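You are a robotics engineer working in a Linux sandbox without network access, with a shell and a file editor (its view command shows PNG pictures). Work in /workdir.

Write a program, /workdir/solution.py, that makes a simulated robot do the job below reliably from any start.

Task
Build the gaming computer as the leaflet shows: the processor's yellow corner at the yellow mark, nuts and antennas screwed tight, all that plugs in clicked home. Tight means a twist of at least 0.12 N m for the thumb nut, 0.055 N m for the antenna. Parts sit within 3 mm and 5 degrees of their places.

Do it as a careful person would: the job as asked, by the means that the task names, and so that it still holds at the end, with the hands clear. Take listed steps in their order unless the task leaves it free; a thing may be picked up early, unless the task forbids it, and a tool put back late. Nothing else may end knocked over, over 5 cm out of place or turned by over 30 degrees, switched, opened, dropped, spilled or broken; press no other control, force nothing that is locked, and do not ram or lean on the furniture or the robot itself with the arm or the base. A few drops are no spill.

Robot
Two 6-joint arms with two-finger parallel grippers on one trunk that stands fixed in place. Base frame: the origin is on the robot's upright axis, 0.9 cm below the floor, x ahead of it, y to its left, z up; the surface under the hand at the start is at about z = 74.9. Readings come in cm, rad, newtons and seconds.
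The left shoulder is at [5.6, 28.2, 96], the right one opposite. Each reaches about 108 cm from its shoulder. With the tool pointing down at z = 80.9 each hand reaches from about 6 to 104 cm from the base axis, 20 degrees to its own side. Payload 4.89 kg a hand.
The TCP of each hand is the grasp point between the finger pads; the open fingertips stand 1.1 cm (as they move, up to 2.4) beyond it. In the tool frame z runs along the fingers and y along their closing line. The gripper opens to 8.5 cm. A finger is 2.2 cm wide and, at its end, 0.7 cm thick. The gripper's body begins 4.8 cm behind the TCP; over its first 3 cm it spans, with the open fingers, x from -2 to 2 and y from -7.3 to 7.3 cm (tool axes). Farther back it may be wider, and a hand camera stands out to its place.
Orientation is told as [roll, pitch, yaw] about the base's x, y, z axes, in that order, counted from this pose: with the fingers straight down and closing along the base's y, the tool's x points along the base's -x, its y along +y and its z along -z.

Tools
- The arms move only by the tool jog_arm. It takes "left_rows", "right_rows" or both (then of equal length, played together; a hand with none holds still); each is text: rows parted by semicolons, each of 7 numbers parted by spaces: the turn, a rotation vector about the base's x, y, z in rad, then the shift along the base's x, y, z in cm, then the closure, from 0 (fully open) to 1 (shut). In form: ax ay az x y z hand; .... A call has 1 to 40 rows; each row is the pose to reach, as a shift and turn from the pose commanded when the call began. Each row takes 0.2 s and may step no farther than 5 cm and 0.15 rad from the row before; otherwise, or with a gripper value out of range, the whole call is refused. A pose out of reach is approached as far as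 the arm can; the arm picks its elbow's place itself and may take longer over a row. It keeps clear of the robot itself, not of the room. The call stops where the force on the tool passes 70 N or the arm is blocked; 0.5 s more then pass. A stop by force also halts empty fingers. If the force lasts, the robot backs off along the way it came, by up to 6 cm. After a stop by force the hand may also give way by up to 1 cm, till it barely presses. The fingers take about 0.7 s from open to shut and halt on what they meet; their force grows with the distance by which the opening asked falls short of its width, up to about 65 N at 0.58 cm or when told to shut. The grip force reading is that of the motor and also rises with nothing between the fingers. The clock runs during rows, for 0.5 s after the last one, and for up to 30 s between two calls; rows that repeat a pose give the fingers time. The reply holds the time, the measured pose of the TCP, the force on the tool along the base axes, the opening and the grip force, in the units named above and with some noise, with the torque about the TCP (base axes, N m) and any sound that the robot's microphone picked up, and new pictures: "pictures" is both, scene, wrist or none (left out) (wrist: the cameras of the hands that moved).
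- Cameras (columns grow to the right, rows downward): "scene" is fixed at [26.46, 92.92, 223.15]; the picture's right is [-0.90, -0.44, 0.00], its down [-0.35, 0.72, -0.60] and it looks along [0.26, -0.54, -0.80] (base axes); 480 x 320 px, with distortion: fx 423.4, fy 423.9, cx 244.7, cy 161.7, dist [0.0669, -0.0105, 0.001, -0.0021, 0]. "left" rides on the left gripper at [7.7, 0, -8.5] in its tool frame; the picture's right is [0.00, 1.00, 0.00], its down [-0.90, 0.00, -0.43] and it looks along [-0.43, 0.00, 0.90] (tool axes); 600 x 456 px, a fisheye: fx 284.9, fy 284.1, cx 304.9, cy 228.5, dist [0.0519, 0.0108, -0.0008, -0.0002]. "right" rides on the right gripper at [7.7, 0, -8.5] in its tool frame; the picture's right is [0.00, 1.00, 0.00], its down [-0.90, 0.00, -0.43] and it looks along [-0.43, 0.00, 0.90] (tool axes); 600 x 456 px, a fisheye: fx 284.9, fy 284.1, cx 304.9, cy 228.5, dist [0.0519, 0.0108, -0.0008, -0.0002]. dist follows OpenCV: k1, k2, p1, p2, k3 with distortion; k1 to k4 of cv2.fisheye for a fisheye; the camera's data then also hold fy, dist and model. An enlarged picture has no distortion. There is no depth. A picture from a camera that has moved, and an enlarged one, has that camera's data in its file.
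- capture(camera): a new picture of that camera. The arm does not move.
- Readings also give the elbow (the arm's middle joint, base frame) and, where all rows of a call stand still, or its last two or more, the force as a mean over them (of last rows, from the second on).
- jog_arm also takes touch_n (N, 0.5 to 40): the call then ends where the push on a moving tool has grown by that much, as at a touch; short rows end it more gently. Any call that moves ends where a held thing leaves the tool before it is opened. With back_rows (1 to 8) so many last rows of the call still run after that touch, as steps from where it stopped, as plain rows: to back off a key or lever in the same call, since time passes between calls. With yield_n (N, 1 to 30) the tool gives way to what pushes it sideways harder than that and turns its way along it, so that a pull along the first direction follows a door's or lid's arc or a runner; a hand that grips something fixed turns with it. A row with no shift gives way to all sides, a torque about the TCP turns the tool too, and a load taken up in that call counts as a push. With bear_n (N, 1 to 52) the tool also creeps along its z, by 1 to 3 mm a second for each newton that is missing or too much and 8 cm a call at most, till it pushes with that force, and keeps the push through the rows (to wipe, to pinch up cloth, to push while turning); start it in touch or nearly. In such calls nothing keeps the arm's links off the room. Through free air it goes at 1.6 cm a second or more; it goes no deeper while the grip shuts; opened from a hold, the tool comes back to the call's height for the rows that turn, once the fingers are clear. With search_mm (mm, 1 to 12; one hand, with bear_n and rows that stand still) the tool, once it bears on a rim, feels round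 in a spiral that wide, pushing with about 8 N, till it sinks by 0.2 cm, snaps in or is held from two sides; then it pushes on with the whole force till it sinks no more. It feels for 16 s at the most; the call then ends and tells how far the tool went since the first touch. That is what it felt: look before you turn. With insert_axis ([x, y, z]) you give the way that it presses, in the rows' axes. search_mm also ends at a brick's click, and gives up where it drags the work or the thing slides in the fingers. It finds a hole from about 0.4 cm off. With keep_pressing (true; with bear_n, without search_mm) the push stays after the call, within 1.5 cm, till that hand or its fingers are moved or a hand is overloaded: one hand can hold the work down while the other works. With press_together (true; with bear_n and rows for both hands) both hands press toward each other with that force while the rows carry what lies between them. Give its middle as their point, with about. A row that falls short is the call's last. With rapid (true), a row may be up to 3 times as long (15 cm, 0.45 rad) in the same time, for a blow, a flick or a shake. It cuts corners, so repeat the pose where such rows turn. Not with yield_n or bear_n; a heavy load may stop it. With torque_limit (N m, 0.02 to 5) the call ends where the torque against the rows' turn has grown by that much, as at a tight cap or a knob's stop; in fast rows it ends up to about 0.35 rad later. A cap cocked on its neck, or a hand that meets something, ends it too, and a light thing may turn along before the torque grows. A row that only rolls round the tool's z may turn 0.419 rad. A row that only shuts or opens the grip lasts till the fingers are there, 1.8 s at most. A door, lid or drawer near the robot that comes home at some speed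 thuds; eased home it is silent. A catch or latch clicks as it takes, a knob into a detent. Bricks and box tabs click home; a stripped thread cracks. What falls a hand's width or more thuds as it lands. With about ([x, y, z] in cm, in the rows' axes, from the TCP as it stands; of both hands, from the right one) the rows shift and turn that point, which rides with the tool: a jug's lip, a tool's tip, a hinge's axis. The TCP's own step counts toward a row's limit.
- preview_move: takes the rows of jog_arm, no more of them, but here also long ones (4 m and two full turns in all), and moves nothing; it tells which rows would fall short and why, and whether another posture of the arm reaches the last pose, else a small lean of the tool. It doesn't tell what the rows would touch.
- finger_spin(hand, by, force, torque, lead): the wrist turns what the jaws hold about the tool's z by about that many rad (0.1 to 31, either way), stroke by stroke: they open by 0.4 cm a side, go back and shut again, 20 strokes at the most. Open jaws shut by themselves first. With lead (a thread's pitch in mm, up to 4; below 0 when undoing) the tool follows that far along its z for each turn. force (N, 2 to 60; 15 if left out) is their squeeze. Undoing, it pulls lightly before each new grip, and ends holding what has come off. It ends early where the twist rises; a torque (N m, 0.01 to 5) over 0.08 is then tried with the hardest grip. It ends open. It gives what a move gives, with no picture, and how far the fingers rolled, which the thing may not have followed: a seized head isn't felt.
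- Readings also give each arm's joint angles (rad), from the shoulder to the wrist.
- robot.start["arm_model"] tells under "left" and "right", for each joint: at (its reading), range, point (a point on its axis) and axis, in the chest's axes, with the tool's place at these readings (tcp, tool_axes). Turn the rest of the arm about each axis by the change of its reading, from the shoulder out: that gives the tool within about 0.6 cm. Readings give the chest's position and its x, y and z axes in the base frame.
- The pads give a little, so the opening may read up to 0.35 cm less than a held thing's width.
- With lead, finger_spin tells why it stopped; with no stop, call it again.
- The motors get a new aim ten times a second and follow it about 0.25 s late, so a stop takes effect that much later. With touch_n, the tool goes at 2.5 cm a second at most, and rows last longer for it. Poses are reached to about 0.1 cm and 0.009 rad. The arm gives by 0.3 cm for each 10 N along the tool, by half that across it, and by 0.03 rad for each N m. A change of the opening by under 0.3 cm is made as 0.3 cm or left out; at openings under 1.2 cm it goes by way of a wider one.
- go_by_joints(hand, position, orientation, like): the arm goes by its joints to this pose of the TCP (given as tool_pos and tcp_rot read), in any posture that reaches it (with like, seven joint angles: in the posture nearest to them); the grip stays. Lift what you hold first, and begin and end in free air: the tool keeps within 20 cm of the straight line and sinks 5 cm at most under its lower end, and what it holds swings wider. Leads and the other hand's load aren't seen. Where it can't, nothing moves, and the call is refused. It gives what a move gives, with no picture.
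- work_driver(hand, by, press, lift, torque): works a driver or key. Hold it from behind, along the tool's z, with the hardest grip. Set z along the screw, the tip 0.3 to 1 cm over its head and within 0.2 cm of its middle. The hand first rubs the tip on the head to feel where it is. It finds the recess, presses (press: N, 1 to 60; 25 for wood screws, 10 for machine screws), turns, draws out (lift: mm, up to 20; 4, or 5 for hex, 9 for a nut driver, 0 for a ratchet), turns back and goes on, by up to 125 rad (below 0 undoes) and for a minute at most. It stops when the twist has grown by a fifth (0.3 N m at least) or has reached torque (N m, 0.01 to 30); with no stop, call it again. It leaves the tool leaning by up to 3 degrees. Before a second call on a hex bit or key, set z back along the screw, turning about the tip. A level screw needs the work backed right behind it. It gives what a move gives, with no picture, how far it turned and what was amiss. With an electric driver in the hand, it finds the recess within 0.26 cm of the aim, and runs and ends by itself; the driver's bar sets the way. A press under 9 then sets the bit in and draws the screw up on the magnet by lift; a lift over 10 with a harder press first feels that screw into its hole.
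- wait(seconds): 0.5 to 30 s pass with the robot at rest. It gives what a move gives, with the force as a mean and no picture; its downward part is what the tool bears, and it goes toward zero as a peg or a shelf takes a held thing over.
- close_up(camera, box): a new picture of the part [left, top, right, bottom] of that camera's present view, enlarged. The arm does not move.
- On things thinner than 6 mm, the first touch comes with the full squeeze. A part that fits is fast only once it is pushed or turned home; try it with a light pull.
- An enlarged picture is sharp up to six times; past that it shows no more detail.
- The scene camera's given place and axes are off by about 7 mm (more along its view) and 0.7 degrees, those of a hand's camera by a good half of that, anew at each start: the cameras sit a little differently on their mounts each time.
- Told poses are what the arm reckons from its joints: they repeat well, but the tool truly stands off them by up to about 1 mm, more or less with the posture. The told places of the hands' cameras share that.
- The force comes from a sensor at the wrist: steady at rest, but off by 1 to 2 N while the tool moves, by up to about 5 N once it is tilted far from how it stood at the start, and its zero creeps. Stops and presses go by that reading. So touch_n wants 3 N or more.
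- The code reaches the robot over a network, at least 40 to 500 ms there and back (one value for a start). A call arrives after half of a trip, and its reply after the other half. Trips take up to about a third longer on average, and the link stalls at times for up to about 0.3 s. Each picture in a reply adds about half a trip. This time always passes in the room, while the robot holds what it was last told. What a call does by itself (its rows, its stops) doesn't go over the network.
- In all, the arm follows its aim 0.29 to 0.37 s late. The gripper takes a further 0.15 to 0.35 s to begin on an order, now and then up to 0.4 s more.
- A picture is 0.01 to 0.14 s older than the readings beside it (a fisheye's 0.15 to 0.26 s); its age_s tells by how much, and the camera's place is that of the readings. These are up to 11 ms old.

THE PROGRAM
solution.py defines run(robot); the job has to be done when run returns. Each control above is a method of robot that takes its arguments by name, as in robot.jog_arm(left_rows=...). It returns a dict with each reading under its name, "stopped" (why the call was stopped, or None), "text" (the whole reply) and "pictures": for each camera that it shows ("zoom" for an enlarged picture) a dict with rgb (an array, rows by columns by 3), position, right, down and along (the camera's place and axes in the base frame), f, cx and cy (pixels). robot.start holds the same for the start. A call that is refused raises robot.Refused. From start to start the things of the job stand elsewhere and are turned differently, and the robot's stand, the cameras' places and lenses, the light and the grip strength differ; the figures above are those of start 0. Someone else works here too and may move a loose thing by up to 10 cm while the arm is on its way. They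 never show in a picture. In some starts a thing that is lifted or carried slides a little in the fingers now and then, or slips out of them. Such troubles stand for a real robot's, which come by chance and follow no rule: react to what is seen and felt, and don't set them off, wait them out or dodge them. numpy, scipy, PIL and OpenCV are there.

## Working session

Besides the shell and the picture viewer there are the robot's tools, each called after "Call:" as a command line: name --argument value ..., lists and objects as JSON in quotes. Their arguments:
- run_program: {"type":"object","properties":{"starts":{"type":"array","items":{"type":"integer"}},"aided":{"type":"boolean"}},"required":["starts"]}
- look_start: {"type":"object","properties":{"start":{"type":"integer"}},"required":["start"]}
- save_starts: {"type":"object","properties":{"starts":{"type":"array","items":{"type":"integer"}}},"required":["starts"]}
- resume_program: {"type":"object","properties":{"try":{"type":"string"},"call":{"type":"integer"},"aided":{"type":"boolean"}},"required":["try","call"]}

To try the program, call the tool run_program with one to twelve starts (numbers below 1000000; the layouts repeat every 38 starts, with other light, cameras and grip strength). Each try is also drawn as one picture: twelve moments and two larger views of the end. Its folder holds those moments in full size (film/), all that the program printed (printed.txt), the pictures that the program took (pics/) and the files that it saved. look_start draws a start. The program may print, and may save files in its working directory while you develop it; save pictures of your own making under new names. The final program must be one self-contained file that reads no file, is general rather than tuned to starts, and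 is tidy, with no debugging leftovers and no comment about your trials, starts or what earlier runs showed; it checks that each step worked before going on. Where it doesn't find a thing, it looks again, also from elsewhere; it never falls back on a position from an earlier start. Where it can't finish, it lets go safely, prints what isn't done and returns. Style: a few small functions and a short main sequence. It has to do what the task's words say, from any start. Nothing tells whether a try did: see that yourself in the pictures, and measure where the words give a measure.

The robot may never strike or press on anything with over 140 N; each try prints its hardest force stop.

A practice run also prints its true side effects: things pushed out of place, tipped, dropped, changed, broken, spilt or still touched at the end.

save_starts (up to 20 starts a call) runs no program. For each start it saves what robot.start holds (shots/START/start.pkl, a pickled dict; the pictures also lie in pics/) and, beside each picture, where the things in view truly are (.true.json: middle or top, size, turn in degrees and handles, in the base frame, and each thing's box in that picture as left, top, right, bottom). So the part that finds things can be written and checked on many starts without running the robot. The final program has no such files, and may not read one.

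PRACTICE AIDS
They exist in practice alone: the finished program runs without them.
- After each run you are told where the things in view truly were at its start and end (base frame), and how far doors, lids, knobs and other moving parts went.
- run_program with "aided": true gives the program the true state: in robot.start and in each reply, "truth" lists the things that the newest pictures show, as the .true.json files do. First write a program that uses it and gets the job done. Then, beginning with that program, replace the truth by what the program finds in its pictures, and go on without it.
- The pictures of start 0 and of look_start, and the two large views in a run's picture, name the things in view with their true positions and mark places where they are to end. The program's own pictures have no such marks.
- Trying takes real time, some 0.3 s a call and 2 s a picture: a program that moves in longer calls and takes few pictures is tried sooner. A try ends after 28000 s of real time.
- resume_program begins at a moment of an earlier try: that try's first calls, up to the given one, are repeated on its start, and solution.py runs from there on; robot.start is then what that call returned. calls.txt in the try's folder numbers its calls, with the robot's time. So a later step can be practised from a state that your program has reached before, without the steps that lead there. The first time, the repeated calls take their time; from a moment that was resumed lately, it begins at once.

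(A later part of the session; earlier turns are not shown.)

```bash
cd /workdir && cat src/i_moves.py src/j_skills.py
```

```text
# ---------------------------------------------------------------------------------------------------- planning

@dataclass
class Move:
    """What an arm does next with a part: the grip that it takes, if any, a skill and where that leads."""
    cost: float
    arm: Arm
    grip: Grips
    skill: callable
    goal: tuple


def first_grips(bench, part, arm, grips):
    """The grips by which an arm can take a part where it is, or the one by which it holds it."""
    if part.holder in bench.arms:
        return replace(arm.grip, cost=np.float64(0))[None] if part.holder is arm else grips[:0]
    turns = part.turns if part.kind.torque else part.turns[:1]
    costs = grip_costs(arm, grips, part.pose @ turns, bench.obstacles(part))
    return cheapest(replace(grips, tool=turns[costs.argmin(0)] @ grips.tool), costs)


def seat_costs(bench, part, arm, grips):
    """What the grips cost at the seat, for each turn in which the part fits; the leaflet's turn is preferred."""
    seats = pose(0.2 * Z) @ part.home @ part.turns
    costs = grip_costs(arm, grips, seats, bench.obstacles(part)) + np.where(grips.mounts, 0, np.inf)
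    costs[1:] += 0 if part.kind.torque else 3
    return costs


def mountings(bench, part, starts):
    for arm, grips in starts.items():
        costs = seat_costs(bench, part, arm, grips)
        if np.isfinite(costs).any():
            turn, grip = np.unravel_index(costs.argmin(), costs.shape)
            yield Move(costs.min(), arm, grips[grip], mount, (part.turns[turn],))


def free_places(bench, part):
    """Poses in which a part could stand on the table or on the floor of a tray."""
    points = bench.scattered(2)
    points[:, 2] = bench.ground(points, part)
    points = points[points[:, 2] < bench.frame.pose[2, 3] + 0.6]
    places = pose(points) @ yawed(RANDOM.uniform(-np.pi, np.pi, len(points)))
    x, y, _ = part.size / 2 + 1
    return places[clearance(carry(places, box(-x, x, -y, y, 0.2, 12)[None]), bench.obstacles(part), 0.2) > 0.1][:150]


def relays(bench, part, starts, ends):
    """Setting a part down on its foot where it can be taken anew for mounting."""
    foot = part.shape.solids[part.shape.solids[:, 0, 2].argmin()]
    places = free_places(bench, part)
    if len(places) and 2 * norm(foot[1:3]).min() > 0.12 * part.size[2]:
        obstacles = bench.obstacles(part)
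        onward = np.hstack([grip_costs(arm, grips.some(60), places, obstacles) for arm, grips in ends.items()])
        for arm, grips in starts.items():
            grips = grips.some(60)
            costs = grip_costs(arm, grips, places, obstacles) + onward.min(1, initial=np.inf)[:, None] + 3
            if np.isfinite(costs).any():
                place, grip = np.unravel_index(costs.argmin(), costs.shape)
                yield Move(costs.min(), arm, grips[grip], set_down, (places[place],))


def passing_costs(givers, takers):
    """What it costs to pass a part from each giver's grip to each taker's; infinite where the hands would meet."""
    def swept(grips):
        return np.concatenate([carry(grips.tool @ pose(-back * Z), grips.hands()[:, 4:]) for back in (0, 5)], 1)

    if not len(givers) or not len(takers):
        return np.full((1, len(givers)), np.inf)
    hands = swept(givers)
    room = np.array([clearance(hands, hand, 3) for hand in swept(takers)])
    return np.where(room > 0.7, takers.cost[:, None] + givers.cost + 4 + 0.7 * (3 - room) ** 2, np.inf)


def meeting(bench, part, giver, given, taken):
    """A pose of the part over the table at which both hands can hold it with ease; None if there is none."""
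    arms, count = (giver, bench.other(giver)), 8000
    points = RANDOM.uniform([62, -20, 14], [86, 20, 28], (count, 3)) + bench.frame.pose[2, 3] * Z
    places = pose(points, Rotation.random(count, RANDOM).as_rotvec()) @ pose(-part.middle)
    strain = 0.02 * points[:, 2] + 0.2 * np.maximum(7 - bench.inland(points), 0)
    for arm, grip in zip(arms, (given, taken)):
        strain += (arm.posture(places @ grip.tool)[:, 3:] - [0.6, 0, 0]) ** 2 @ [1, 1.5, 0.08]
        strain[arm.spare(places @ grip.tool) < 5] = np.inf
    places = places[np.argsort(strain)[:min(np.isfinite(strain).sum(), 80)]]
    for place in places:
        a, b = (arm.solids(place @ grip.tool @ pose([0 * Z, -7 * Z]), gripper(grip.width + SLACK))
                for arm, grip in zip(arms, (given, taken)))
        links = np.minimum(clearance(a[:, -7:], b[0], 4), clearance(b[:, -7:], a[0], 4))
        if links.min() >= 4 and clearance(np.concatenate([a, b]), bench.obstacles(part), 3).min() >= 3:
            return place
    return None


def handovers(bench, part, starts, ends):
    """Passing a part to the other hand, which mounts it or passes it back."""
    takers = {arm: grips.some(40) for arm, grips in ends.items()}
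    for _ in range(3):
        for arm, grips in starts.items():
            givers, taken = grips.some(60), takers[bench.other(arm)]
            costs = passing_costs(givers, taken)
            for index in np.argsort(costs, axis=None)[:min(np.isfinite(costs).sum(), 4)]:
                taker, giver = np.unravel_index(index, costs.shape)
                place = meeting(bench, part, arm, givers[giver], taken[taker])
                if place is not None:
                    yield Move(costs[taker, giver], arm, givers[giver], hand_over, (taken[taker], place))
                    break
        between = grips_of(part).some(120)
        takers = {arm: cheapest(between, passing_costs(between, takers[bench.other(arm)].some(12))).some(30)
                  for arm in bench.arms}


def slides(part, place):
    """How a part that rests at a place would slide under pushes at its rim: its poses, and the fingertips' points."""
    middle, points = apply(place, part.middle), corners(carry(place, part.shape.solids))
    outline = points[ConvexHull(points[:, :2]).vertices]
    outline[:, 2] = middle[2] = max(middle[2] + 0.1, points[:, 2].max() - 2)
    spread_squared, shares = dot(outline - middle, outline - middle).max() * 0.9, np.linspace(0, 1, 7)[:, None]
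    for start, end in zip(outline, np.roll(outline, -1, 0)):
        inward, length = unit(np.cross(Z, end - start)), norm(end - start)
        contacts = np.linspace(0.8, length - 0.8, int(length / 3) + 2) if length > 2.5 else ()
        for along, slant, distance in itertools.product(contacts, (-0.3, 0, 0.3), (1, 2.2, 3.5)):
            contact, force = start + along * unit(end - start), apply(yawed(slant), inward)
            rate = np.cross(contact - middle, force)[2] / spread_squared + 1e-6
            motion = about(middle + np.cross(Z, force) / rate, shares * np.r_[0 * Z, rate * distance * Z])
            tips = carry(motion, np.array([[contact - 0.8 * inward]]))[:, 0, 0]
            yield motion @ place, np.vstack([contact - 2.2 * inward, tips])


def reach_left(arms, grips, places):
    """How much reach the best of the grips leaves at each place."""
    tools = (places[:, None] @ grips.tool).reshape(-1, 4, 4)
    return np.max([arm.spare(pose(3 * Z) @ tools).reshape(len(places), -1).max(1) for arm in arms], 0)


def pushing(bench, part, places, tips):
    """The move that pushes a part through these poses; None if there is no room or reach for it."""
    obstacles = bench.obstacles(part)
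    room = clearance(carry(places[::3], part.shape.solids), obstacles[1:], 0.4)
    if room[1:].min() < min(room[0], 0.2) - 0.15 or bench.inland(apply(places[-1], part.middle), 30) < 2:
        return None
    for arm in bench.arms:
        grips = pokes()[(arm.spare(pose(tips[0] + 3 * Z) @ pokes().tool) > 0)]
        grips = cheapest(grips, grip_costs(arm, grips, pose(tips[-1:]), obstacles))
        beside = np.concatenate([obstacles, carry(places[0], part.shape.solids)])
        grips = cheapest(grips, grip_costs(arm, grips, pose(tips[:1]), beside))
        grips = cheapest(grips, grip_costs(arm, grips, pose(tips[4:5]), obstacles))
        if len(grips):
            return Move(0, arm, None, push, (pose(tips) @ grips.tool[grips.cost.argmin()], places[-1]))
    return None


def swivels(bench, part, place):
    """Grips on a part that rests at a place which come askew, with wide open jaws."""
    grips = grips_of(part)[from_above(place @ grips_of(part).tool)]
    obstacles = np.concatenate([bench.obstacles(part), carry(place, part.shape.solids)])
    for arm, angle in itertools.product(bench.arms, (0, 0.15, -0.15, 0.3, -0.3, 0.42, -0.42)):
        places = about((place @ grips.tool)[:, :3, 3], np.r_[0 * Z, angle * Z]) @ place
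        wide = replace(grips, tool=places @ grips.tool, width=np.minimum(grips.width + 9 * abs(angle), WIDEST - 0.2))
        costs = grip_costs(arm, wide, np.eye(4)[None], obstacles)[0]
        if np.isfinite(costs).any():
            yield Move(costs.min(), arm, None, swivel, (grips[costs.argmin()], places[costs.argmin()]))


def pushes(bench, part):
    """The first of a few pushes along the table after which a hand can take the part."""
    grips = grips_of(part)[from_above(part.pose @ grips_of(part).tool)]
    steep = grips[(part.pose @ grips.tool)[:, 2, 2] > -0.75].some(150)
    beam = [(part.pose, None)]
    for _ in range(6):
        tries = [(places, tips, first) for place, first in beam for places, tips in slides(part, place)]
        if not tries or not len(steep):
            return
        gains, beam = reach_left(bench.arms, steep, np.array([places[-1] for places, _, _ in tries])), []
        for places, tips, first in (tries[index] for index in np.argsort(-gains)):
            if len(beam) < 10 and all(np.dot(gap(places[-1], other), (1, 7)) > 1.5 for other, _ in beam):
                move = pushing(bench, part, places, tips)
                if move:
                    beam.append((places[-1], first or move))
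        for place, first in beam:
            if any(swivels(bench, part, place)):
                yield first
                return


def next_move(bench, part):
    """The first move of the cheapest way to bring a part into its seat."""
    grips = grips_of(part)
    mounting = grips[grips.mounts]
    moves = list(mountings(bench, part, {arm: first_grips(bench, part, arm, mounting) for arm in bench.arms}))
    if not any(move.cost < 7 for move in moves):
        starts = {arm: first_grips(bench, part, arm, grips) for arm in bench.arms}
        ends = {arm: cheapest(mounting, seat_costs(bench, part, arm, mounting)) for arm in bench.arms}
        moves += [*relays(bench, part, starts, ends)]
        if not any(move.cost < 9 for move in moves):
            moves += [*handovers(bench, part, starts, ends)]
        if not moves and part.holder not in bench.arms and sum(map(len, starts.values())) < 40:
            moves = [*swivels(bench, part, part.pose)] or [*pushes(bench, part)]
    if not moves:
        raise Trouble("no way to take it to its seat was found")
    return min(moves, key=lambda move: move.cost)


# ------------------------------------------------------------------------------------------------------ skills

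def hover(bench, arm, tool):
    """Goes to where the hand and its load are clear of all that may stand under a pose."""
    bench.park(bench.other(arm))
    low = corners(carry(tool @ arm.hold, arm.load.shape.solids) if arm.load else carry(tool, gripper(arm.opening)))
    bench.travel(arm, arm.above(tool, max(bench.frame.pose[2, 3] + 12 - low[:, 2].min(), 7)))


def approach(bench, arm, part, grip):
    """Looks at a part twice on the way to just above a grip."""
    arm.opening = grip.width + SLACK
    hover(bench, arm, part.pose @ grip.tool)
    tilt = 0.002 if part.holder else 0.02
    far = bench.look(arm, corners(part.solids), 2)
    watch(bench, [far], part, [0.2, 0.2, 0.03, tilt, tilt, 0.02])
    tool = part.pose @ grip.tool
    up = unit(Z - tool[:3, 1] * tool[2, 1])
    depth = corners(part.solids)[:, 2].max() - corners(carry(tool, gripper(arm.opening)[:4]))[:, 2].min()
    bench.travel(arm, arm.above(pose(depth * up) @ tool, 2))
    near = bench.look(arm, corners(part.solids))
    watch(bench, [near], part, [0.06, 0.06, 0.04, tilt, tilt, 0.01])
    check_corner([far, near], part)
    arm.line(pose((depth + 0.4) * up) @ part.pose @ grip.tool)


def enter(arm, part, grip):
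    """Goes from just outside a grip into it; where the bite is small, until the fingertips touch."""
    goal, shallow = part.pose @ grip.tool, grip.bite < 0.5
    arm.line(goal @ pose(0.2 * shallow * Z), step=0.1 if shallow else 0.4, touch_n=4)
    if gap(arm.tool, goal)[0] > 0.3:
        raise Trouble("the fingers met something on the way to it")


def close_on(arm, part, grip):
    enter(arm, part, grip)
    arm.jaws(grip.width - 0.25 if grip.bite < 0.5 else 0)
    if not arm.holds(grip):
        arm.jaws(max(grip.width, arm.width) + SLACK)
        raise Trouble("the jaws did not get it")
    part.holder, arm.load, arm.grip, arm.hold = arm, part, grip, inv(arm.tool) @ part.pose
    arm.hold[1, 3] -= apply(arm.hold, grip.tool[:3, 3])[1]


def lift(arm, part, grip):
    try:
        close_on(arm, part, grip)
    finally:
        arm.shift(3 * Z, step=0.6)


def set_down(bench, arm, part, place):
    hover(bench, arm, place @ inv(arm.hold))
    watch_load(bench, arm)
    bench.travel(arm, pose(Z) @ place @ inv(arm.hold))
    arm.shift(-1.3 * Z, step=0.1, touch_n=4)
    if (part.pose - place)[2, 3] > 0.35:
        arm.shift(2 * Z)
        raise Trouble("something lies where it was to be set down")
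    arm.let_go(None)
    arm.shift(3 * Z, step=0.8)


def lay_down(bench, arm):
    """Lowers the held part onto the freest spot, however it lies in the fingers, and lets go."""
    points = bench.scattered(6)
    tools = pose(points + 20 * Z) @ DOWN
    room = clearance(carry(pose(points), box(-1, 1, -1, 1, 0, 12)[None]), bench.obstacles(arm.load, *bench.trays)[1:], 15)
    bench.park(bench.other(arm))
    bench.travel(arm, tools[(room * (arm.spare(tools) > 0)).argmax()])
    arm.shift(-20 * Z, step=0.6, touch_n=4)
    arm.let_go(None)
    arm.shift(8 * Z, step=0.8)


def hand_over(bench, giver, part, grip, place):
    taker = bench.other(giver)
    taker.opening = grip.width + SLACK
    bench.park(taker)
    bench.travel(giver, place @ inv(giver.hold))
    watch_load(bench, giver)
    bench.travel(taker, part.pose @ grip.tool @ pose(-7 * Z))
    watch(bench, [bench.look(taker, corners(part.solids))], part, [0.15, 0.15, 0.15, 0.01, 0.01, 0.01])
    outside = part.pose @ grip.tool @ pose(-6 * Z)
    taker.line(outside)
    try:
        close_on(taker, part, grip)
    except Trouble:
        taker.line(outside)
        raise
    giver.let_go(taker)
    giver.line(giver.aim @ pose(-7 * Z), step=1)


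def shove(bench, arm, part, opening, tools, place):
    """Slides a lying part to a place: with the shut fingertips, or pinched between jaws that come open."""
    arm.opening, planned = opening, part.pose
    hover(bench, arm, tools[0])
    watch(bench, [bench.look(arm, corners(part.solids), 2)], part, [0.2, 0.2, 0, 0, 0, 0.02])
    tools = part.pose @ inv(planned) @ tools
    bench.travel(arm, arm.above(tools[0], 3))
    blocked = arm.line(tools[0], step=0.4, touch_n=4)
    if not blocked:
        arm.jaws(0)
        if not arm.jog(tools[1:], touch_n=12):
            part.pose = place
        arm.jaws(opening)
        arm.shift(0.6 * unit((tools[-2] - tools[-1])[:3, 3] * [1, 1, 0]))
    arm.line(arm.above(arm.aim, 4))
    part.holder, part.lost = None, True
    if blocked:
        raise Trouble("the fingers met something on the way to it")


def line_up(bench, arm, part, turn):
    """Brings the held part just over the mouth of its seat; a little aside, if it keeps missing that."""
    def over(height):
        return pose((part.kind.mouth + height) * Z) @ part.home @ turn @ inv(arm.hold)

    hover(bench, arm, over(0))
    watch_frame(bench, arm, 0.25)
    seen = watch_load(bench, arm)
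    bench.travel(arm, arm.above(over(0), 1.5))
    view = bench.look(arm, corners(part.solids), 2.5)
    watch_frame(bench, arm, 0.06, view)
    if part.base is not bench.frame:
        watch(bench, [view], part.base, [0.07, 0.07, 0, 0, 0, 0.005], least=0)
    score, place = in_grip(bench, arm, view, part.pose, 0.05)
    if score < min(seen - 0.25, 0.4):
        raise Trouble("it has slid in the fingers")
    bench.move(part, place if score > 0.45 else part.pose)
    arm.line(over(0.8), rest=2)
    arm.aim = arm.tool
    arm.line(pose(0.15 * (part.tries > 1) * unit(RANDOM.normal(size=3) * [1, 1, 0])) @ over(0.4))


def push_in(arm, part):
    """Pushes the held part into its seat, and home if the grip bears that; tells whether it went in."""
    clicks, kind, light = arm.clicks, part.kind, max(5 + arm.force[2], 3)
    arm.press(light)
    if arm.clicks == clicks and part.offset[1] > kind.mouth - 0.3:
        arm.press(light, circling=0.42 if part.tries else 0.28)
    if arm.clicks == clicks:
        arm.press(22 if kind.clicks else 9)
    height = part.offset[1]
    for force in (37, 52) if kind.clicks and height < kind.rests + 0.15 else ():
        if arm.clicks == clicks and force < 1.3 * arm.squeeze and part.offset[1] > -0.15:
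            arm.press(force)
    arm.ease_off()
    return arm.clicks > clicks or height < kind.rests


def mount(bench, arm, part, turn):
    """Puts the held part into its seat."""
    line_up(bench, arm, part, turn)
    clicks, went_in = arm.clicks, push_in(arm, part)
    part.tries += 1
    if not went_in:
        arm.shift(2.5 * Z, step=0.6)
        if part.strayed and part.tries % 2 == 0:
            bench.move(part, part.pose @ part.flip)
        raise Trouble("it does not go into its seat")
    arm.let_go(bench.frame)
    part.pose, part.fast = part.home @ turn, part.kind.clicks and arm.clicks > clicks
    inspect(bench, arm, part)


def inspect(bench, arm, part):
    """Lifts the hand off a part and, unless that has clicked home, sees whether it is in its seat."""
    depth = corners(part.solids)[:, 2].max() - corners(arm.body[:4])[:, 2].min()
    arm.shift((max(depth, 0) + 0.6) * Z, step=0.8)
    arm.line(arm.above(arm.aim, 1.5))
    if part.fast and part.kind.clicks:
        return
    view = bench.look(arm, corners(part.solids), 3)
    watch_frame(bench, arm, 0.2, view)
    seat = part.pose
    watch(bench, [view], part, [0.08, 0.08, 0.2, 0.025, 0.025, 0.015])
    if not part.seated:
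        raise Trouble("it does not sit right")
    part.pose = seat
    check_corner([view], part)
    if not part.kind.clicks and not part.kind.torque:
        part.fast = True


def press_home(bench, part):
    """Presses on a part in its seat with the shut fingertips; unless it clicks, it is left to be mounted anew."""
    def top():
        return part.home @ pose(part.size[2] * Z)

    costs = {arm: grip_costs(arm, pokes(), top()[None], bench.obstacles(part))[0] for arm in bench.arms}
    arm = min(costs, key=lambda each: costs[each].min())
    if np.isinf(costs[arm].min()):
        raise Trouble("no finger reaches its top")
    tool, clicks, arm.opening = pokes().tool[costs[arm].argmin()], arm.clicks, 0
    hover(bench, arm, top() @ tool)
    watch_frame(bench, arm, 0.2)
    bench.travel(arm, pose(Z) @ top() @ tool)
    for force in (20, 36, 52):
        if arm.clicks == clicks:
            arm.press(force)
    if arm.clicks == clicks:
        arm.shift(-0.35 * Z, step=0.05, rest=4)
    arm.ease_off()
    part.fast = arm.clicks > clicks
    inspect(bench, arm, part)
    if not part.fast:
        part.holder = None


def widest_sweep(bench, part):
    """The arm, the first grip and the angle of the best clockwise stroke about a part on its stud."""
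    grips, options = grips_of(part)[grips_of(part).mounts], []
    for arm in bench.arms:
        costs = worst = grip_costs(arm, grips, part.pose @ part.turns, bench.obstacles(part))
        for steps in range(1, 14):
            worst = np.maximum(worst, np.roll(costs, steps, 0))
            turn, grip = np.unravel_index(worst.argmin(), worst.shape)
            first = replace(grips[grip], tool=part.turns[turn] @ grips.tool[grip])
            options.append((worst.min() + 25 / steps, arm, first, steps * 2 * np.pi / len(part.turns)))
    cost, *sweep = min(options, key=lambda option: option[0])
    if np.isinf(cost):
        raise Trouble("no hand has the room to turn it")
    return sweep


def stroke(arm, part, grip, tools, squeeze):
    """Turns a part through one stroke and goes back with open jaws; returns the twist with which it held."""
    limit, axis = 1.6 * part.kind.torque + 0.07, part.pose[:3, 3]
    arm.jaws(grip.width - squeeze)
    if not arm.holds(grip):
        raise Trouble("the jaws did not get it")
    stopped = arm.jog(pose(-0.08 * Z) @ np.array([*tools[1:], tools[-1], tools[-1]]), torque_limit=limit)
    held, reached = arm.twist(axis), gap(tools, arm.tool)[1].argmin()
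    arm.jaws(grip.width + SLACK)
    held -= arm.twist(axis)
    arm.jog([*tools[reached::-1], tools[0]])
    return limit if "torque" in str(stopped) else held


def screw_tight(bench, part):
    """Turns a part on its stud until it holds against two strokes in a row."""
    part.pose = pose(0.15 * Z) @ part.home
    arm, grip, sweep = widest_sweep(bench, part)
    arm.opening, squeeze, twists, enough = grip.width + SLACK, 0.33, [0], 1.3 * part.kind.torque + 0.03
    hover(bench, arm, part.pose @ grip.tool)
    watch_frame(bench, arm, 0.25)
    bench.travel(arm, pose((grip.bite + 0.8) * Z) @ part.pose @ grip.tool)
    tools = part.pose @ yawed(np.linspace(0, -sweep, int(sweep / 0.12) + 2)) @ grip.tool
    try:
        enter(arm, part, grip)
        while min(twists[-2:]) < enough:
            if len(twists) * sweep > 90:
                raise Trouble("it does not get tight")
            twists.append(stroke(arm, part, grip, tools, squeeze))
            slips = twists[-1] < enough and (max(twists) > 0.05 or len(twists) * sweep > 60)
            squeeze += 0.08 * slips
        part.fast = True
    finally:
        arm.opening = grip.width + SLACK
        inspect(bench, arm, part)
```

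```bash
cd /workdir && cat src/k_main.py src/g_bench.py src/h_track.py
```

```text
# --------------------------------------------------------------------------------------------------------- job

def advance(bench, part):
    """Takes a part one move nearer to being fast in its seat."""
    if bench.frame.lost:
        refind(bench, bench.frame)
    elif part.lost and part.holder in bench.arms:
        lay_down(bench, part.holder)
    elif part.lost:
        locate(bench, part)
    elif part.holder is bench.frame and part.kind.torque:
        screw_tight(bench, part)
    elif part.holder is bench.frame and part.kind.clicks:
        press_home(bench, part)
    else:
        move = next_move(bench, part)
        if move.grip is not None and part.holder is not move.arm:
            approach(bench, move.arm, part, move.grip)
            lift(move.arm, part, move.grip)
        move.skill(bench, move.arm, part, *move.goal)


def install(bench, part):
    patience, fumbles = 70, 0
    while not part.fast:
        if patience < 0:
            raise Trouble(f"the {part.name} could not be mounted")
        try:
            advance(bench, part)
            patience -= 1
        except (Trouble, bench.robot.Refused) as trouble:
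            print(f"Trying the {part.name} again: {trouble}")
            fumbles = fumbles + 1 if part.holder in bench.arms else 0
            part.lost = not 0 < fumbles < 5
            patience -= getattr(trouble, "cost", 4)


def clear_hands(bench):
    for arm in bench.arms:
        try:
            if arm.load:
                lay_down(bench, arm)
            bench.park(arm)
        except (Trouble, bench.robot.Refused) as trouble:
            print(f"Clearing the {arm.side} hand: {trouble}")


def run(robot):
    bench = Bench(robot)
    try:
        look_around(bench)
        for part in bench.parts:
            install(bench, part)
        print("The computer is built.")
    except (Trouble, robot.Refused) as trouble:
        mounted = [part.name for part in bench.parts if part.fast]
        print(f"Stopped: {trouble}. Not done:", ", ".join(step[0] for step in STEPS if step[0] not in mounted))
    clear_hands(bench)
# ------------------------------------------------------------------------------------------------------- bench

class Bench:
    """The robot, and what it knows of the things on the table."""

    def __init__(self, robot):
        self.robot, self.arms = robot, [Arm(robot, "left"), Arm(robot, "right")]
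        self.frame, self.trays, self.parts, self.things = None, [], [], []

    def other(self, arm):
        return self.arms[arm is self.arms[0]]

    def obstacles(self, *but):
        table = box(30, 250, -150, 150, 0, self.frame.pose[2, 3] if self.frame else 0)[None]
        return np.concatenate([table] + [thing.solids for thing in self.things if thing not in but])

    def ground(self, points, *but):
        """The height of the highest known surface at each of these points."""
        solids = self.obstacles(*but)
        offsets = (points[:, None] - solids[:, 0]) * [1, 1, 0]
        under = (abs(dot(offsets[:, :, None], solids[:, 1:])) <= dot(solids[:, 1:], solids[:, 1:])).all(2)
        return (under * (solids[:, 0, 2] + abs(solids[:, 1:, 2]).sum(1))).max(1)

    def inland(self, points, beyond=0):
        """How far points lie within the stretch of table that the frame and the trays, and so much behind, take up."""
        outline = np.vstack([corners(self.frame.solids)] + [corners(tray.solids) + depth * tray.pose[:3, 1]
                                                            for tray in self.trays for depth in (0, beyond)])
        sides = ConvexHull(outline[:, :2]).equations
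        return -(points[..., :2] @ sides[:, :2].T + sides[:, 2]).max(-1)

    def scattered(self, margin):
        """Points all over that stretch of table, so far within it."""
        points = self.frame.pose[:3, 3] + RANDOM.uniform(-1, 1, (1500, 3)) * [25, 45, 0]
        return points[self.inland(points) > margin]

    def move(self, thing, place):
        """Notes a thing's new pose; what sits in it goes along."""
        for part in self.parts:
            if part.holder is thing:
                part.pose = place @ inv(thing.pose) @ part.pose
        thing.pose = place
        for arm in self.arms:
            if arm.load is thing:
                arm.hold = inv(arm.tool) @ place

    def look(self, arm, points, margin=1.0):
        """An enlarged picture of some points and of so many cm around them."""
        lens = self.robot.start["pictures"][arm.side]
        local = apply(inv(arm.tool @ arm.mount @ arm.lens), points)
        angle = np.arctan2(norm(local[:, :2]), local[:, 2])[:, None]
        pixels = [lens["cx"], lens["cy"]] + lens["f"] * unit(local[:, :2]) * (angle + lens["dist"][0] * angle ** 3)
        border = margin * lens["f"] / norm(local)[:, None]
        size = np.array(lens["rgb"].shape[1::-1])
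        low, high = np.clip([(pixels - border).min(0), (pixels + border).max(0)], 0, size)
        half = np.clip((high - low) / 2, max(50, 0.3 * max(high - low)), 220)
        middle = np.clip((low + high) / 2, half, size - half)
        reply = self.robot.close_up(camera=arm.side, box=[int(side) for side in (*middle - half, *middle + half)])
        return View(reply["pictures"]["zoom"], arm, np.concatenate([each.body for each in self.arms]))

    def room(self, arm, tools, enough):
        """How far the arm and its load stay from everything else at each of these poses."""
        solids = arm.solids(tools)
        if arm.load:
            solids = np.concatenate([solids, carry(tools @ arm.hold, arm.load.shape.solids)], 1)
        return np.minimum(clearance(solids, self.obstacles(arm.load), enough),
                          clearance(solids, self.other(arm).body, 2 * enough) / 2)

    def route(self, arm, goal):
        """A free way to a pose, as straight as can be; None if there is none."""
        ends = arm.posture(np.array([arm.aim, goal]))
        margins = self.room(arm, np.array([arm.aim, goal]), 2.5) - 0.15
        lifts = [(0, 0), (3, 3), (6, 6), (10, 10), (15, 15), (22, 22), *RANDOM.uniform(0, 28, (80, 2))]
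        for attempt, lift in enumerate(lifts):
            vias = ends.copy()
            vias[:, 2] += lift
            if attempt > 5:
                vias += RANDOM.normal(size=(2, 6)) * [0.1, 8, 0, 0.2, 0.2, 0.3] * RANDOM.uniform(0, 1.3, (2, 1))
                vias = np.array([vias[0], vias.mean(0) + RANDOM.uniform(0, 1, 6) * [0, -25, 12, 0, 0, 0], vias[1]])
            tools = arm.path([ends[0], *in_reach(vias)[:3 * attempt], ends[1]])
            needed = np.minimum(*(margin + 0.3 * norm((tools - end)[:, :2, 3]) + 3 * gap(tools, end)[1]
                                  for margin, end in zip(margins, (arm.aim, goal))))
            reachable = arm.spare(tools).min() > min(arm.spare(arm.aim), 0) - 1
            if reachable and (self.room(arm, tools, 2.5) >= np.minimum(needed, 2.4)).all():
                return tools
        return None

    def travel(self, arm, goal):
        tools = self.route(arm, goal)
        if tools is None:
            raise Trouble(f"the {arm.side} arm has no free way")
        stopped = arm.jog([*tools, goal])
        if stopped:
            reached = np.dot((1, 20), gap(tools, arm.tool)).argmin()
            arm.line(tools[max(reached - 3, 0)])
            raise Trouble(f"the {arm.side} arm was stopped on its way: {stopped}", cost=12)
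        if np.any(np.greater(gap(arm.tool, goal), (0.15, 0.02))):
            arm.aim = arm.tool

    def park(self, arm):
        aside = pose([42, 52 * arm.sign, 112]) @ DOWN
        if gap(arm.aim, aside)[0] > 1:
            self.travel(arm, aside)

    def viewpoints(self, arm, target, distance, slant):
        """Free poses of the tool from which its camera sees a point from above, past the fingers."""
        count = 500
        lean = unit(RANDOM.normal(size=(count, 3)) * [1, 1, 0]) * slant * RANDOM.random((count, 1)) ** 0.5
        eye = arm.mount[:3, 3] + distance * unit(Z - 0.2 * X)
        tools = pose(target, lean) @ yawed(RANDOM.uniform(-np.pi, np.pi, count)) @ DOWN @ pose(-eye)
        tools = tools[arm.spare(tools) > 1]
        return tools[self.room(arm, tools, 3) >= 3] if len(tools) else tools


# ------------------------------------------------------------------------------------------------ keeping track

def judged(bench, views, thing, guess, sigma, axes=None):
    """A score for how well the pictures show a thing near a guess, and its pose there."""
    place, share = placed(views, thing.shape, guess, sigma, bench.obstacles(thing)[1:], axes)
    return share + likeness(views, thing.shape, place[None], 0.05, 900)[0] / 4, place


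def watch(bench, views, thing, sigma, least=0.55):
    """Moves a thing's model onto its pictures, if they show it near where it was."""
    score, place = judged(bench, views, thing, thing.pose, sigma)
    if score < (0.55 if thing is bench.frame else 1.2):
        wide = judged(bench, views, thing, thing.pose, np.multiply(sigma, 4))
        score, place = wide if wide[0] > score + 0.12 else (score, place)
    thing.lost = score < least
    if thing.lost:
        raise Trouble(f"the {thing.name} is not where it was")
    bench.move(thing, place)


def watch_frame(bench, arm, doubt, *close):
    """Sees where the frame is now, in a picture of all of it and in any closer ones."""
    views = [*close, bench.look(arm, corners(bench.frame.solids))]
    watch(bench, views, bench.frame, [doubt, doubt, 0.02, 0, 0, doubt / 15], least=0.15 if close else 0.33)


def in_grip(bench, arm, view, guess, doubt):
    """The score and pose of the held part near a guess; it can shift and turn along the pads."""
    return judged(bench, [view], arm.load, guess, doubt * np.array([1, 0.1, 1, 0.05, 0.25, 0.05]), arm.pads)


def side_view(bench, arm):
    """A picture of the held part from the other hand, as squarely on the pads as can be; else from its own."""
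    part, other, radius = arm.load, bench.other(arm), 0.55 * norm(arm.load.size) + 2
    tools = np.concatenate([bench.viewpoints(other, part.centre, distance, 1.3) for distance in (26, 36, 52)])
    points, body = apply(part.pose, part.shape.skin[::3, 0]), arm.body
    merits = [abs(unit(eye - part.centre) @ arm.tool[:3, 1]) - hidden(points, eye, body).mean()
              - norm(eye - part.centre) / 100 for eye in (tools @ other.mount)[:, :3, 3]]
    for tool in tools[np.argsort(merits)[::-1][:4]]:
        if bench.route(other, tool) is not None:
            other.opening = WIDEST
            bench.travel(other, tool)
            view = bench.look(other, [part.centre], radius)
            bench.park(other)
            return view
    return bench.look(arm, [part.centre], radius)


def seen_from_aside(bench, arm):
    """The pose of the held part as a side view shows it."""
    part, view, sigma = arm.load, side_view(bench, arm), [0.12, 0.03, 0.12, 0.005, 0.02, 0.005]
    slid = RANDOM.uniform(-1, 1, (20000, 6)) * [4, 0, 3, 0, 1.6, 0] * RANDOM.uniform(0.2, 1, (20000, 1))
    guesses = arm.pads @ about(0 * X, slid) @ inv(arm.pads) @ part.pose
    guess = search([view], part.shape, guesses, [0.4, 0.05, 0.4, 0, 0.08, 0, 0], axes=arm.pads)[0][0]
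    here, there = (judged(bench, [view], part, T, sigma, arm.pads) for T in (part.pose, guess))
    score, place = there if there[0] > here[0] + 0.1 else here
    if score < 0.45:
        raise Trouble("it is not to be made out in the fingers")
    place = pose(arm.tool[:3, 1] * (arm.tool[:3, 1] @ (part.centre - apply(place, part.middle)))) @ place
    return place if np.any(np.greater(gap(place, part.pose), (0.25, 0.015))) else part.pose


def watch_load(bench, arm):
    """Sees how the part lies between the pads; returns how well the hand's own camera shows it."""
    part = arm.load
    view = bench.look(arm, corners(part.solids), 2.5)
    score, place = in_grip(bench, arm, view, part.pose, 0.1)
    if score < 0.75 or part.tries:
        guess = seen_from_aside(bench, arm)
        score, place = in_grip(bench, arm, view, guess, 0.05)
        place = place if score > 0.4 and np.all(np.less(gap(place, guess), (0.3, 0.03))) else guess
    bench.move(part, place)
    if np.any(np.greater(gap(arm.grip.tool, inv(arm.hold)), (0.4, 0.1))):
        arm.grip = replace(arm.grip, tool=inv(arm.hold))
        raise Trouble("it has slid in the fingers", cost=2)
    return score


def check_corner(views, part):
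    """Makes sure at which corner the processor has its yellow mark."""
    if part.kind is PROCESSOR:
        places = part.pose @ yawed([0, np.pi])
        here, opposite = likeness(views, PROCESSOR_MARK.moved(scaling(part.scale)), places, 0.05)
        if opposite > here + 1.2:
            part.pose = places[1]
            raise Trouble("its yellow corner lies the other way")


def views_of(bench, point, radius, distances):
    """Pictures of all within a radius of a point, from these distances and from different sides."""
    arm, views = min(bench.arms, key=lambda each: norm(each.base - point)), []
    bench.park(bench.other(arm))
    for tool in spread_out(bench, arm, point, distances):
        bench.travel(arm, tool)
        if not arm.load and arm.opening < WIDEST:
            arm.jaws(WIDEST)
        views.append(bench.look(arm, [point], radius))
    return views


def refind(bench, holder):
    """Finds the frame or a tray anew, with all that is in it."""
    views, span, foot = views_of(bench, holder.centre, 24, (42,)), np.arange(-12, 13, 2), holder.pose[:3, 3]
    shape = joined(holder.shape, *(part.shape.moved(inv(holder.pose) @ part.pose) for part in bench.parts
                                   if part.holder is holder and not part.lost))
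    guesses = pose(foot) @ upright(span, span, 0, np.arange(-5, 6) * 0.15) @ pose(-foot) @ holder.pose
    places, scores = search(views, shape, guesses, [1, 1, 0, 0, 0, 0.06, 0])
    if scores[0] < 0.9:
        raise Trouble(f"the {holder.name} is not to be seen")
    bench.move(holder, placed(views, shape, places[0], [0.2, 0.2, 0, 0, 0, 0.01])[0])
    holder.lost = False


def resting(part):
    """The part on each of the sides that it can rest on, with its middle over the origin."""
    turns = pose(turn=np.pi / 2 * np.array([0 * X, X, 2 * X, -X, Y, -Y])) @ pose(-part.middle)
    heights = abs(turns[:, 2, :3]) @ part.size
    steady = (heights < 2.4 * heights.min()) & (np.arange(6) < (3 if part.kind.torque else 6)) | (np.arange(6) == 0)
    return (pose(np.outer(heights / 2, Z)) @ turns)[steady]


def dropped(bench, part, places):
    """These poses of a part, each let down onto the known surfaces and leaned till it lies low."""
    low, cell, span = places[:, :3, 3].mean(0) - 25, 0.25, np.arange(200)
    relief = np.array([bench.ground(low + cell * (column * X + np.outer(span, Y)), part) for column in span])
    points = part.shape.edges[np.linspace(0, len(part.shape.edges) - 1, 50).astype(int), 0] - part.middle
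    middles, turns = places[:, :3] @ np.r_[part.middle, 1], places @ pose(part.middle)
    turns[:, :3, 3], middles[:, 2] = 0, np.inf
    for lean in (0, 0.3, 0.3, 0.3, 0.2, 0.2, 0.2, 0.1, 0.1, 0.1):
        leaned = pose(turn=lean * RANDOM.normal(size=middles.shape) * [1, 1, 0]) @ turns
        x, y, z = np.tensordot(leaned[:, :3, :3], points, (2, 1)).swapaxes(0, 1)
        columns, rows = ((middles[:, :2] - low[:2]).T[..., None] + [x, y]) / cell + 0.5
        heights = (relief[columns.astype(int), rows.astype(int)] - z).max(1)
        lower = heights < middles[:, 2]
        turns[lower], middles[lower, 2] = leaned[lower], heights[lower]
    return pose(middles) @ turns @ pose(-part.middle)


def spot(bench, views, part, middle, radius):
    """The likeliest pose of a part that rests somewhere near a point."""
    step = np.clip(np.sort(part.size)[1] / 3, 0.9, 1.8)
    span = np.arange(-radius, radius + step, step)
    guesses = upright(middle[0] + span, middle[1] + span, 0, np.arange(24) * np.pi / 12)
    guesses = guesses[norm(guesses[:, :2, 3] - middle[:2]) < radius, None] @ resting(part)
    guesses = dropped(bench, part, guesses.reshape(-1, 4, 4))
    return search(views, part.shape, guesses, [step / 2, step / 2, 0.3, 0.15, 0.15, 0.12, 0], 7200)[0][0]


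def sharpen(bench, views, part, guess):
    """The score and pose of the best fit near a rough guess, or near a turn of it that takes up the same room."""
    turns = Rotation.create_group("O").as_rotvec()
    turns = about(part.middle, np.c_[0 * turns, turns][np.argsort(norm(turns))])
    alike = (abs(np.log(abs(turns[:, :3, :3]) @ part.size / part.size)) < 0.05).all(1)
    steady, fits = ((guess @ turns)[:, 2, :3] @ resting(part)[:, 2, :3].T).max(1), []
    for turn in turns[alike & (steady > steady[0] - 0.1)]:
        rough = search(views, part.shape, (guess @ turn)[None], [0.4, 0.4, 0.3, 0.07, 0.07, 0.05, 0], 600)[0][0]
        tries = [judged(bench, views, part, T, [0.3, 0.3, 0.3, 0.05, 0.05, 0.05], T @ pose(part.middle))
                 for T in (rough, guess @ turn)]
        fits.append(max(tries, key=lambda each: each[0]))
    return max(fits, key=lambda each: each[0] + 0.05 * (each is fits[0]))


def views_for(bench, part, point, radius, distance):
    """Two pictures in which to look for a part, with the others of its colour left out."""
    views = views_of(bench, point, radius + norm(part.size) / 2, (distance, distance))
    twins = [other.solids for other in bench.parts if norm(other.tint - part.tint) < 0.25 and other is not part]
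    for view in views:
        view.blockers = np.concatenate([view.blockers, *twins])
    return views


def stayed(part, place):
    return norm(apply(place, part.middle) - part.centre) < 0.5 and place[:3, 2] @ part.pose[:3, 2] > 0.998


def best_find(bench, part, middle):
    """The score and pose of what looks most like a part around a point."""
    views = views_for(bench, part, middle, 11, 36)
    score, place = judged(bench, views, part, part.pose, [0.3, 0.3, 0.2, 0.03, 0.03, 0.03])
    if score < 1:
        elsewhere = sharpen(bench, views, part, spot(bench, views, part, middle, 13))
        score, place = elsewhere if elsewhere[0] > score + 0.12 else (score, place)
    if score > 0.4:
        score, place = sharpen(bench, views_for(bench, part, apply(place, part.middle), 1.5, 21), part, place)
    return score + 0.35 * (score > 0.55 and stayed(part, place)), place


def locate(bench, part):
    """Finds a part: first where it was, then ever farther off."""
    if part.holder:
        refind(bench, part.holder)
    table = bench.frame.pose[2, 3]
    last = np.r_[part.centre[:2], table + 2]
    others = upright(np.arange(66, 112, 15), np.arange(-64, 65, 16), table + 2, 0)[:, :3, 3]
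    others = sorted(others[bench.inland(others, 20) > -4], key=lambda point: norm(point - last))
    finds = []
    for middle in [last, *others]:
        finds.append(best_find(bench, part, middle))
        score, place = max(finds, key=lambda find: find[0])
        if score > max(0.9 - 0.06 * len(finds), part.kind.sure):
            break
    if score < 0.56:
        raise Trouble("it is nowhere to be seen", cost=20)
    settle_on(bench, part, place)


def settle_on(bench, part, place):
    """Notes where a part was found, and in what."""
    if stayed(part, place) and part.holder in bench.trays and part.kind is not GRAPHICS_CARD:
        alike = place @ yawed(np.arange(4) * np.pi / 2)
        part.pose = alike[gap(alike, part.pose)[1].argmin()]
    else:
        end_for_end = part.kind is MEMORY and place[:3, 1] @ part.pose[:3, 1] < 0
        part.pose, part.strayed = place @ part.flip if end_for_end else place, True
        part.holder = bench.frame if part.seated else None
    part.lost = False
```

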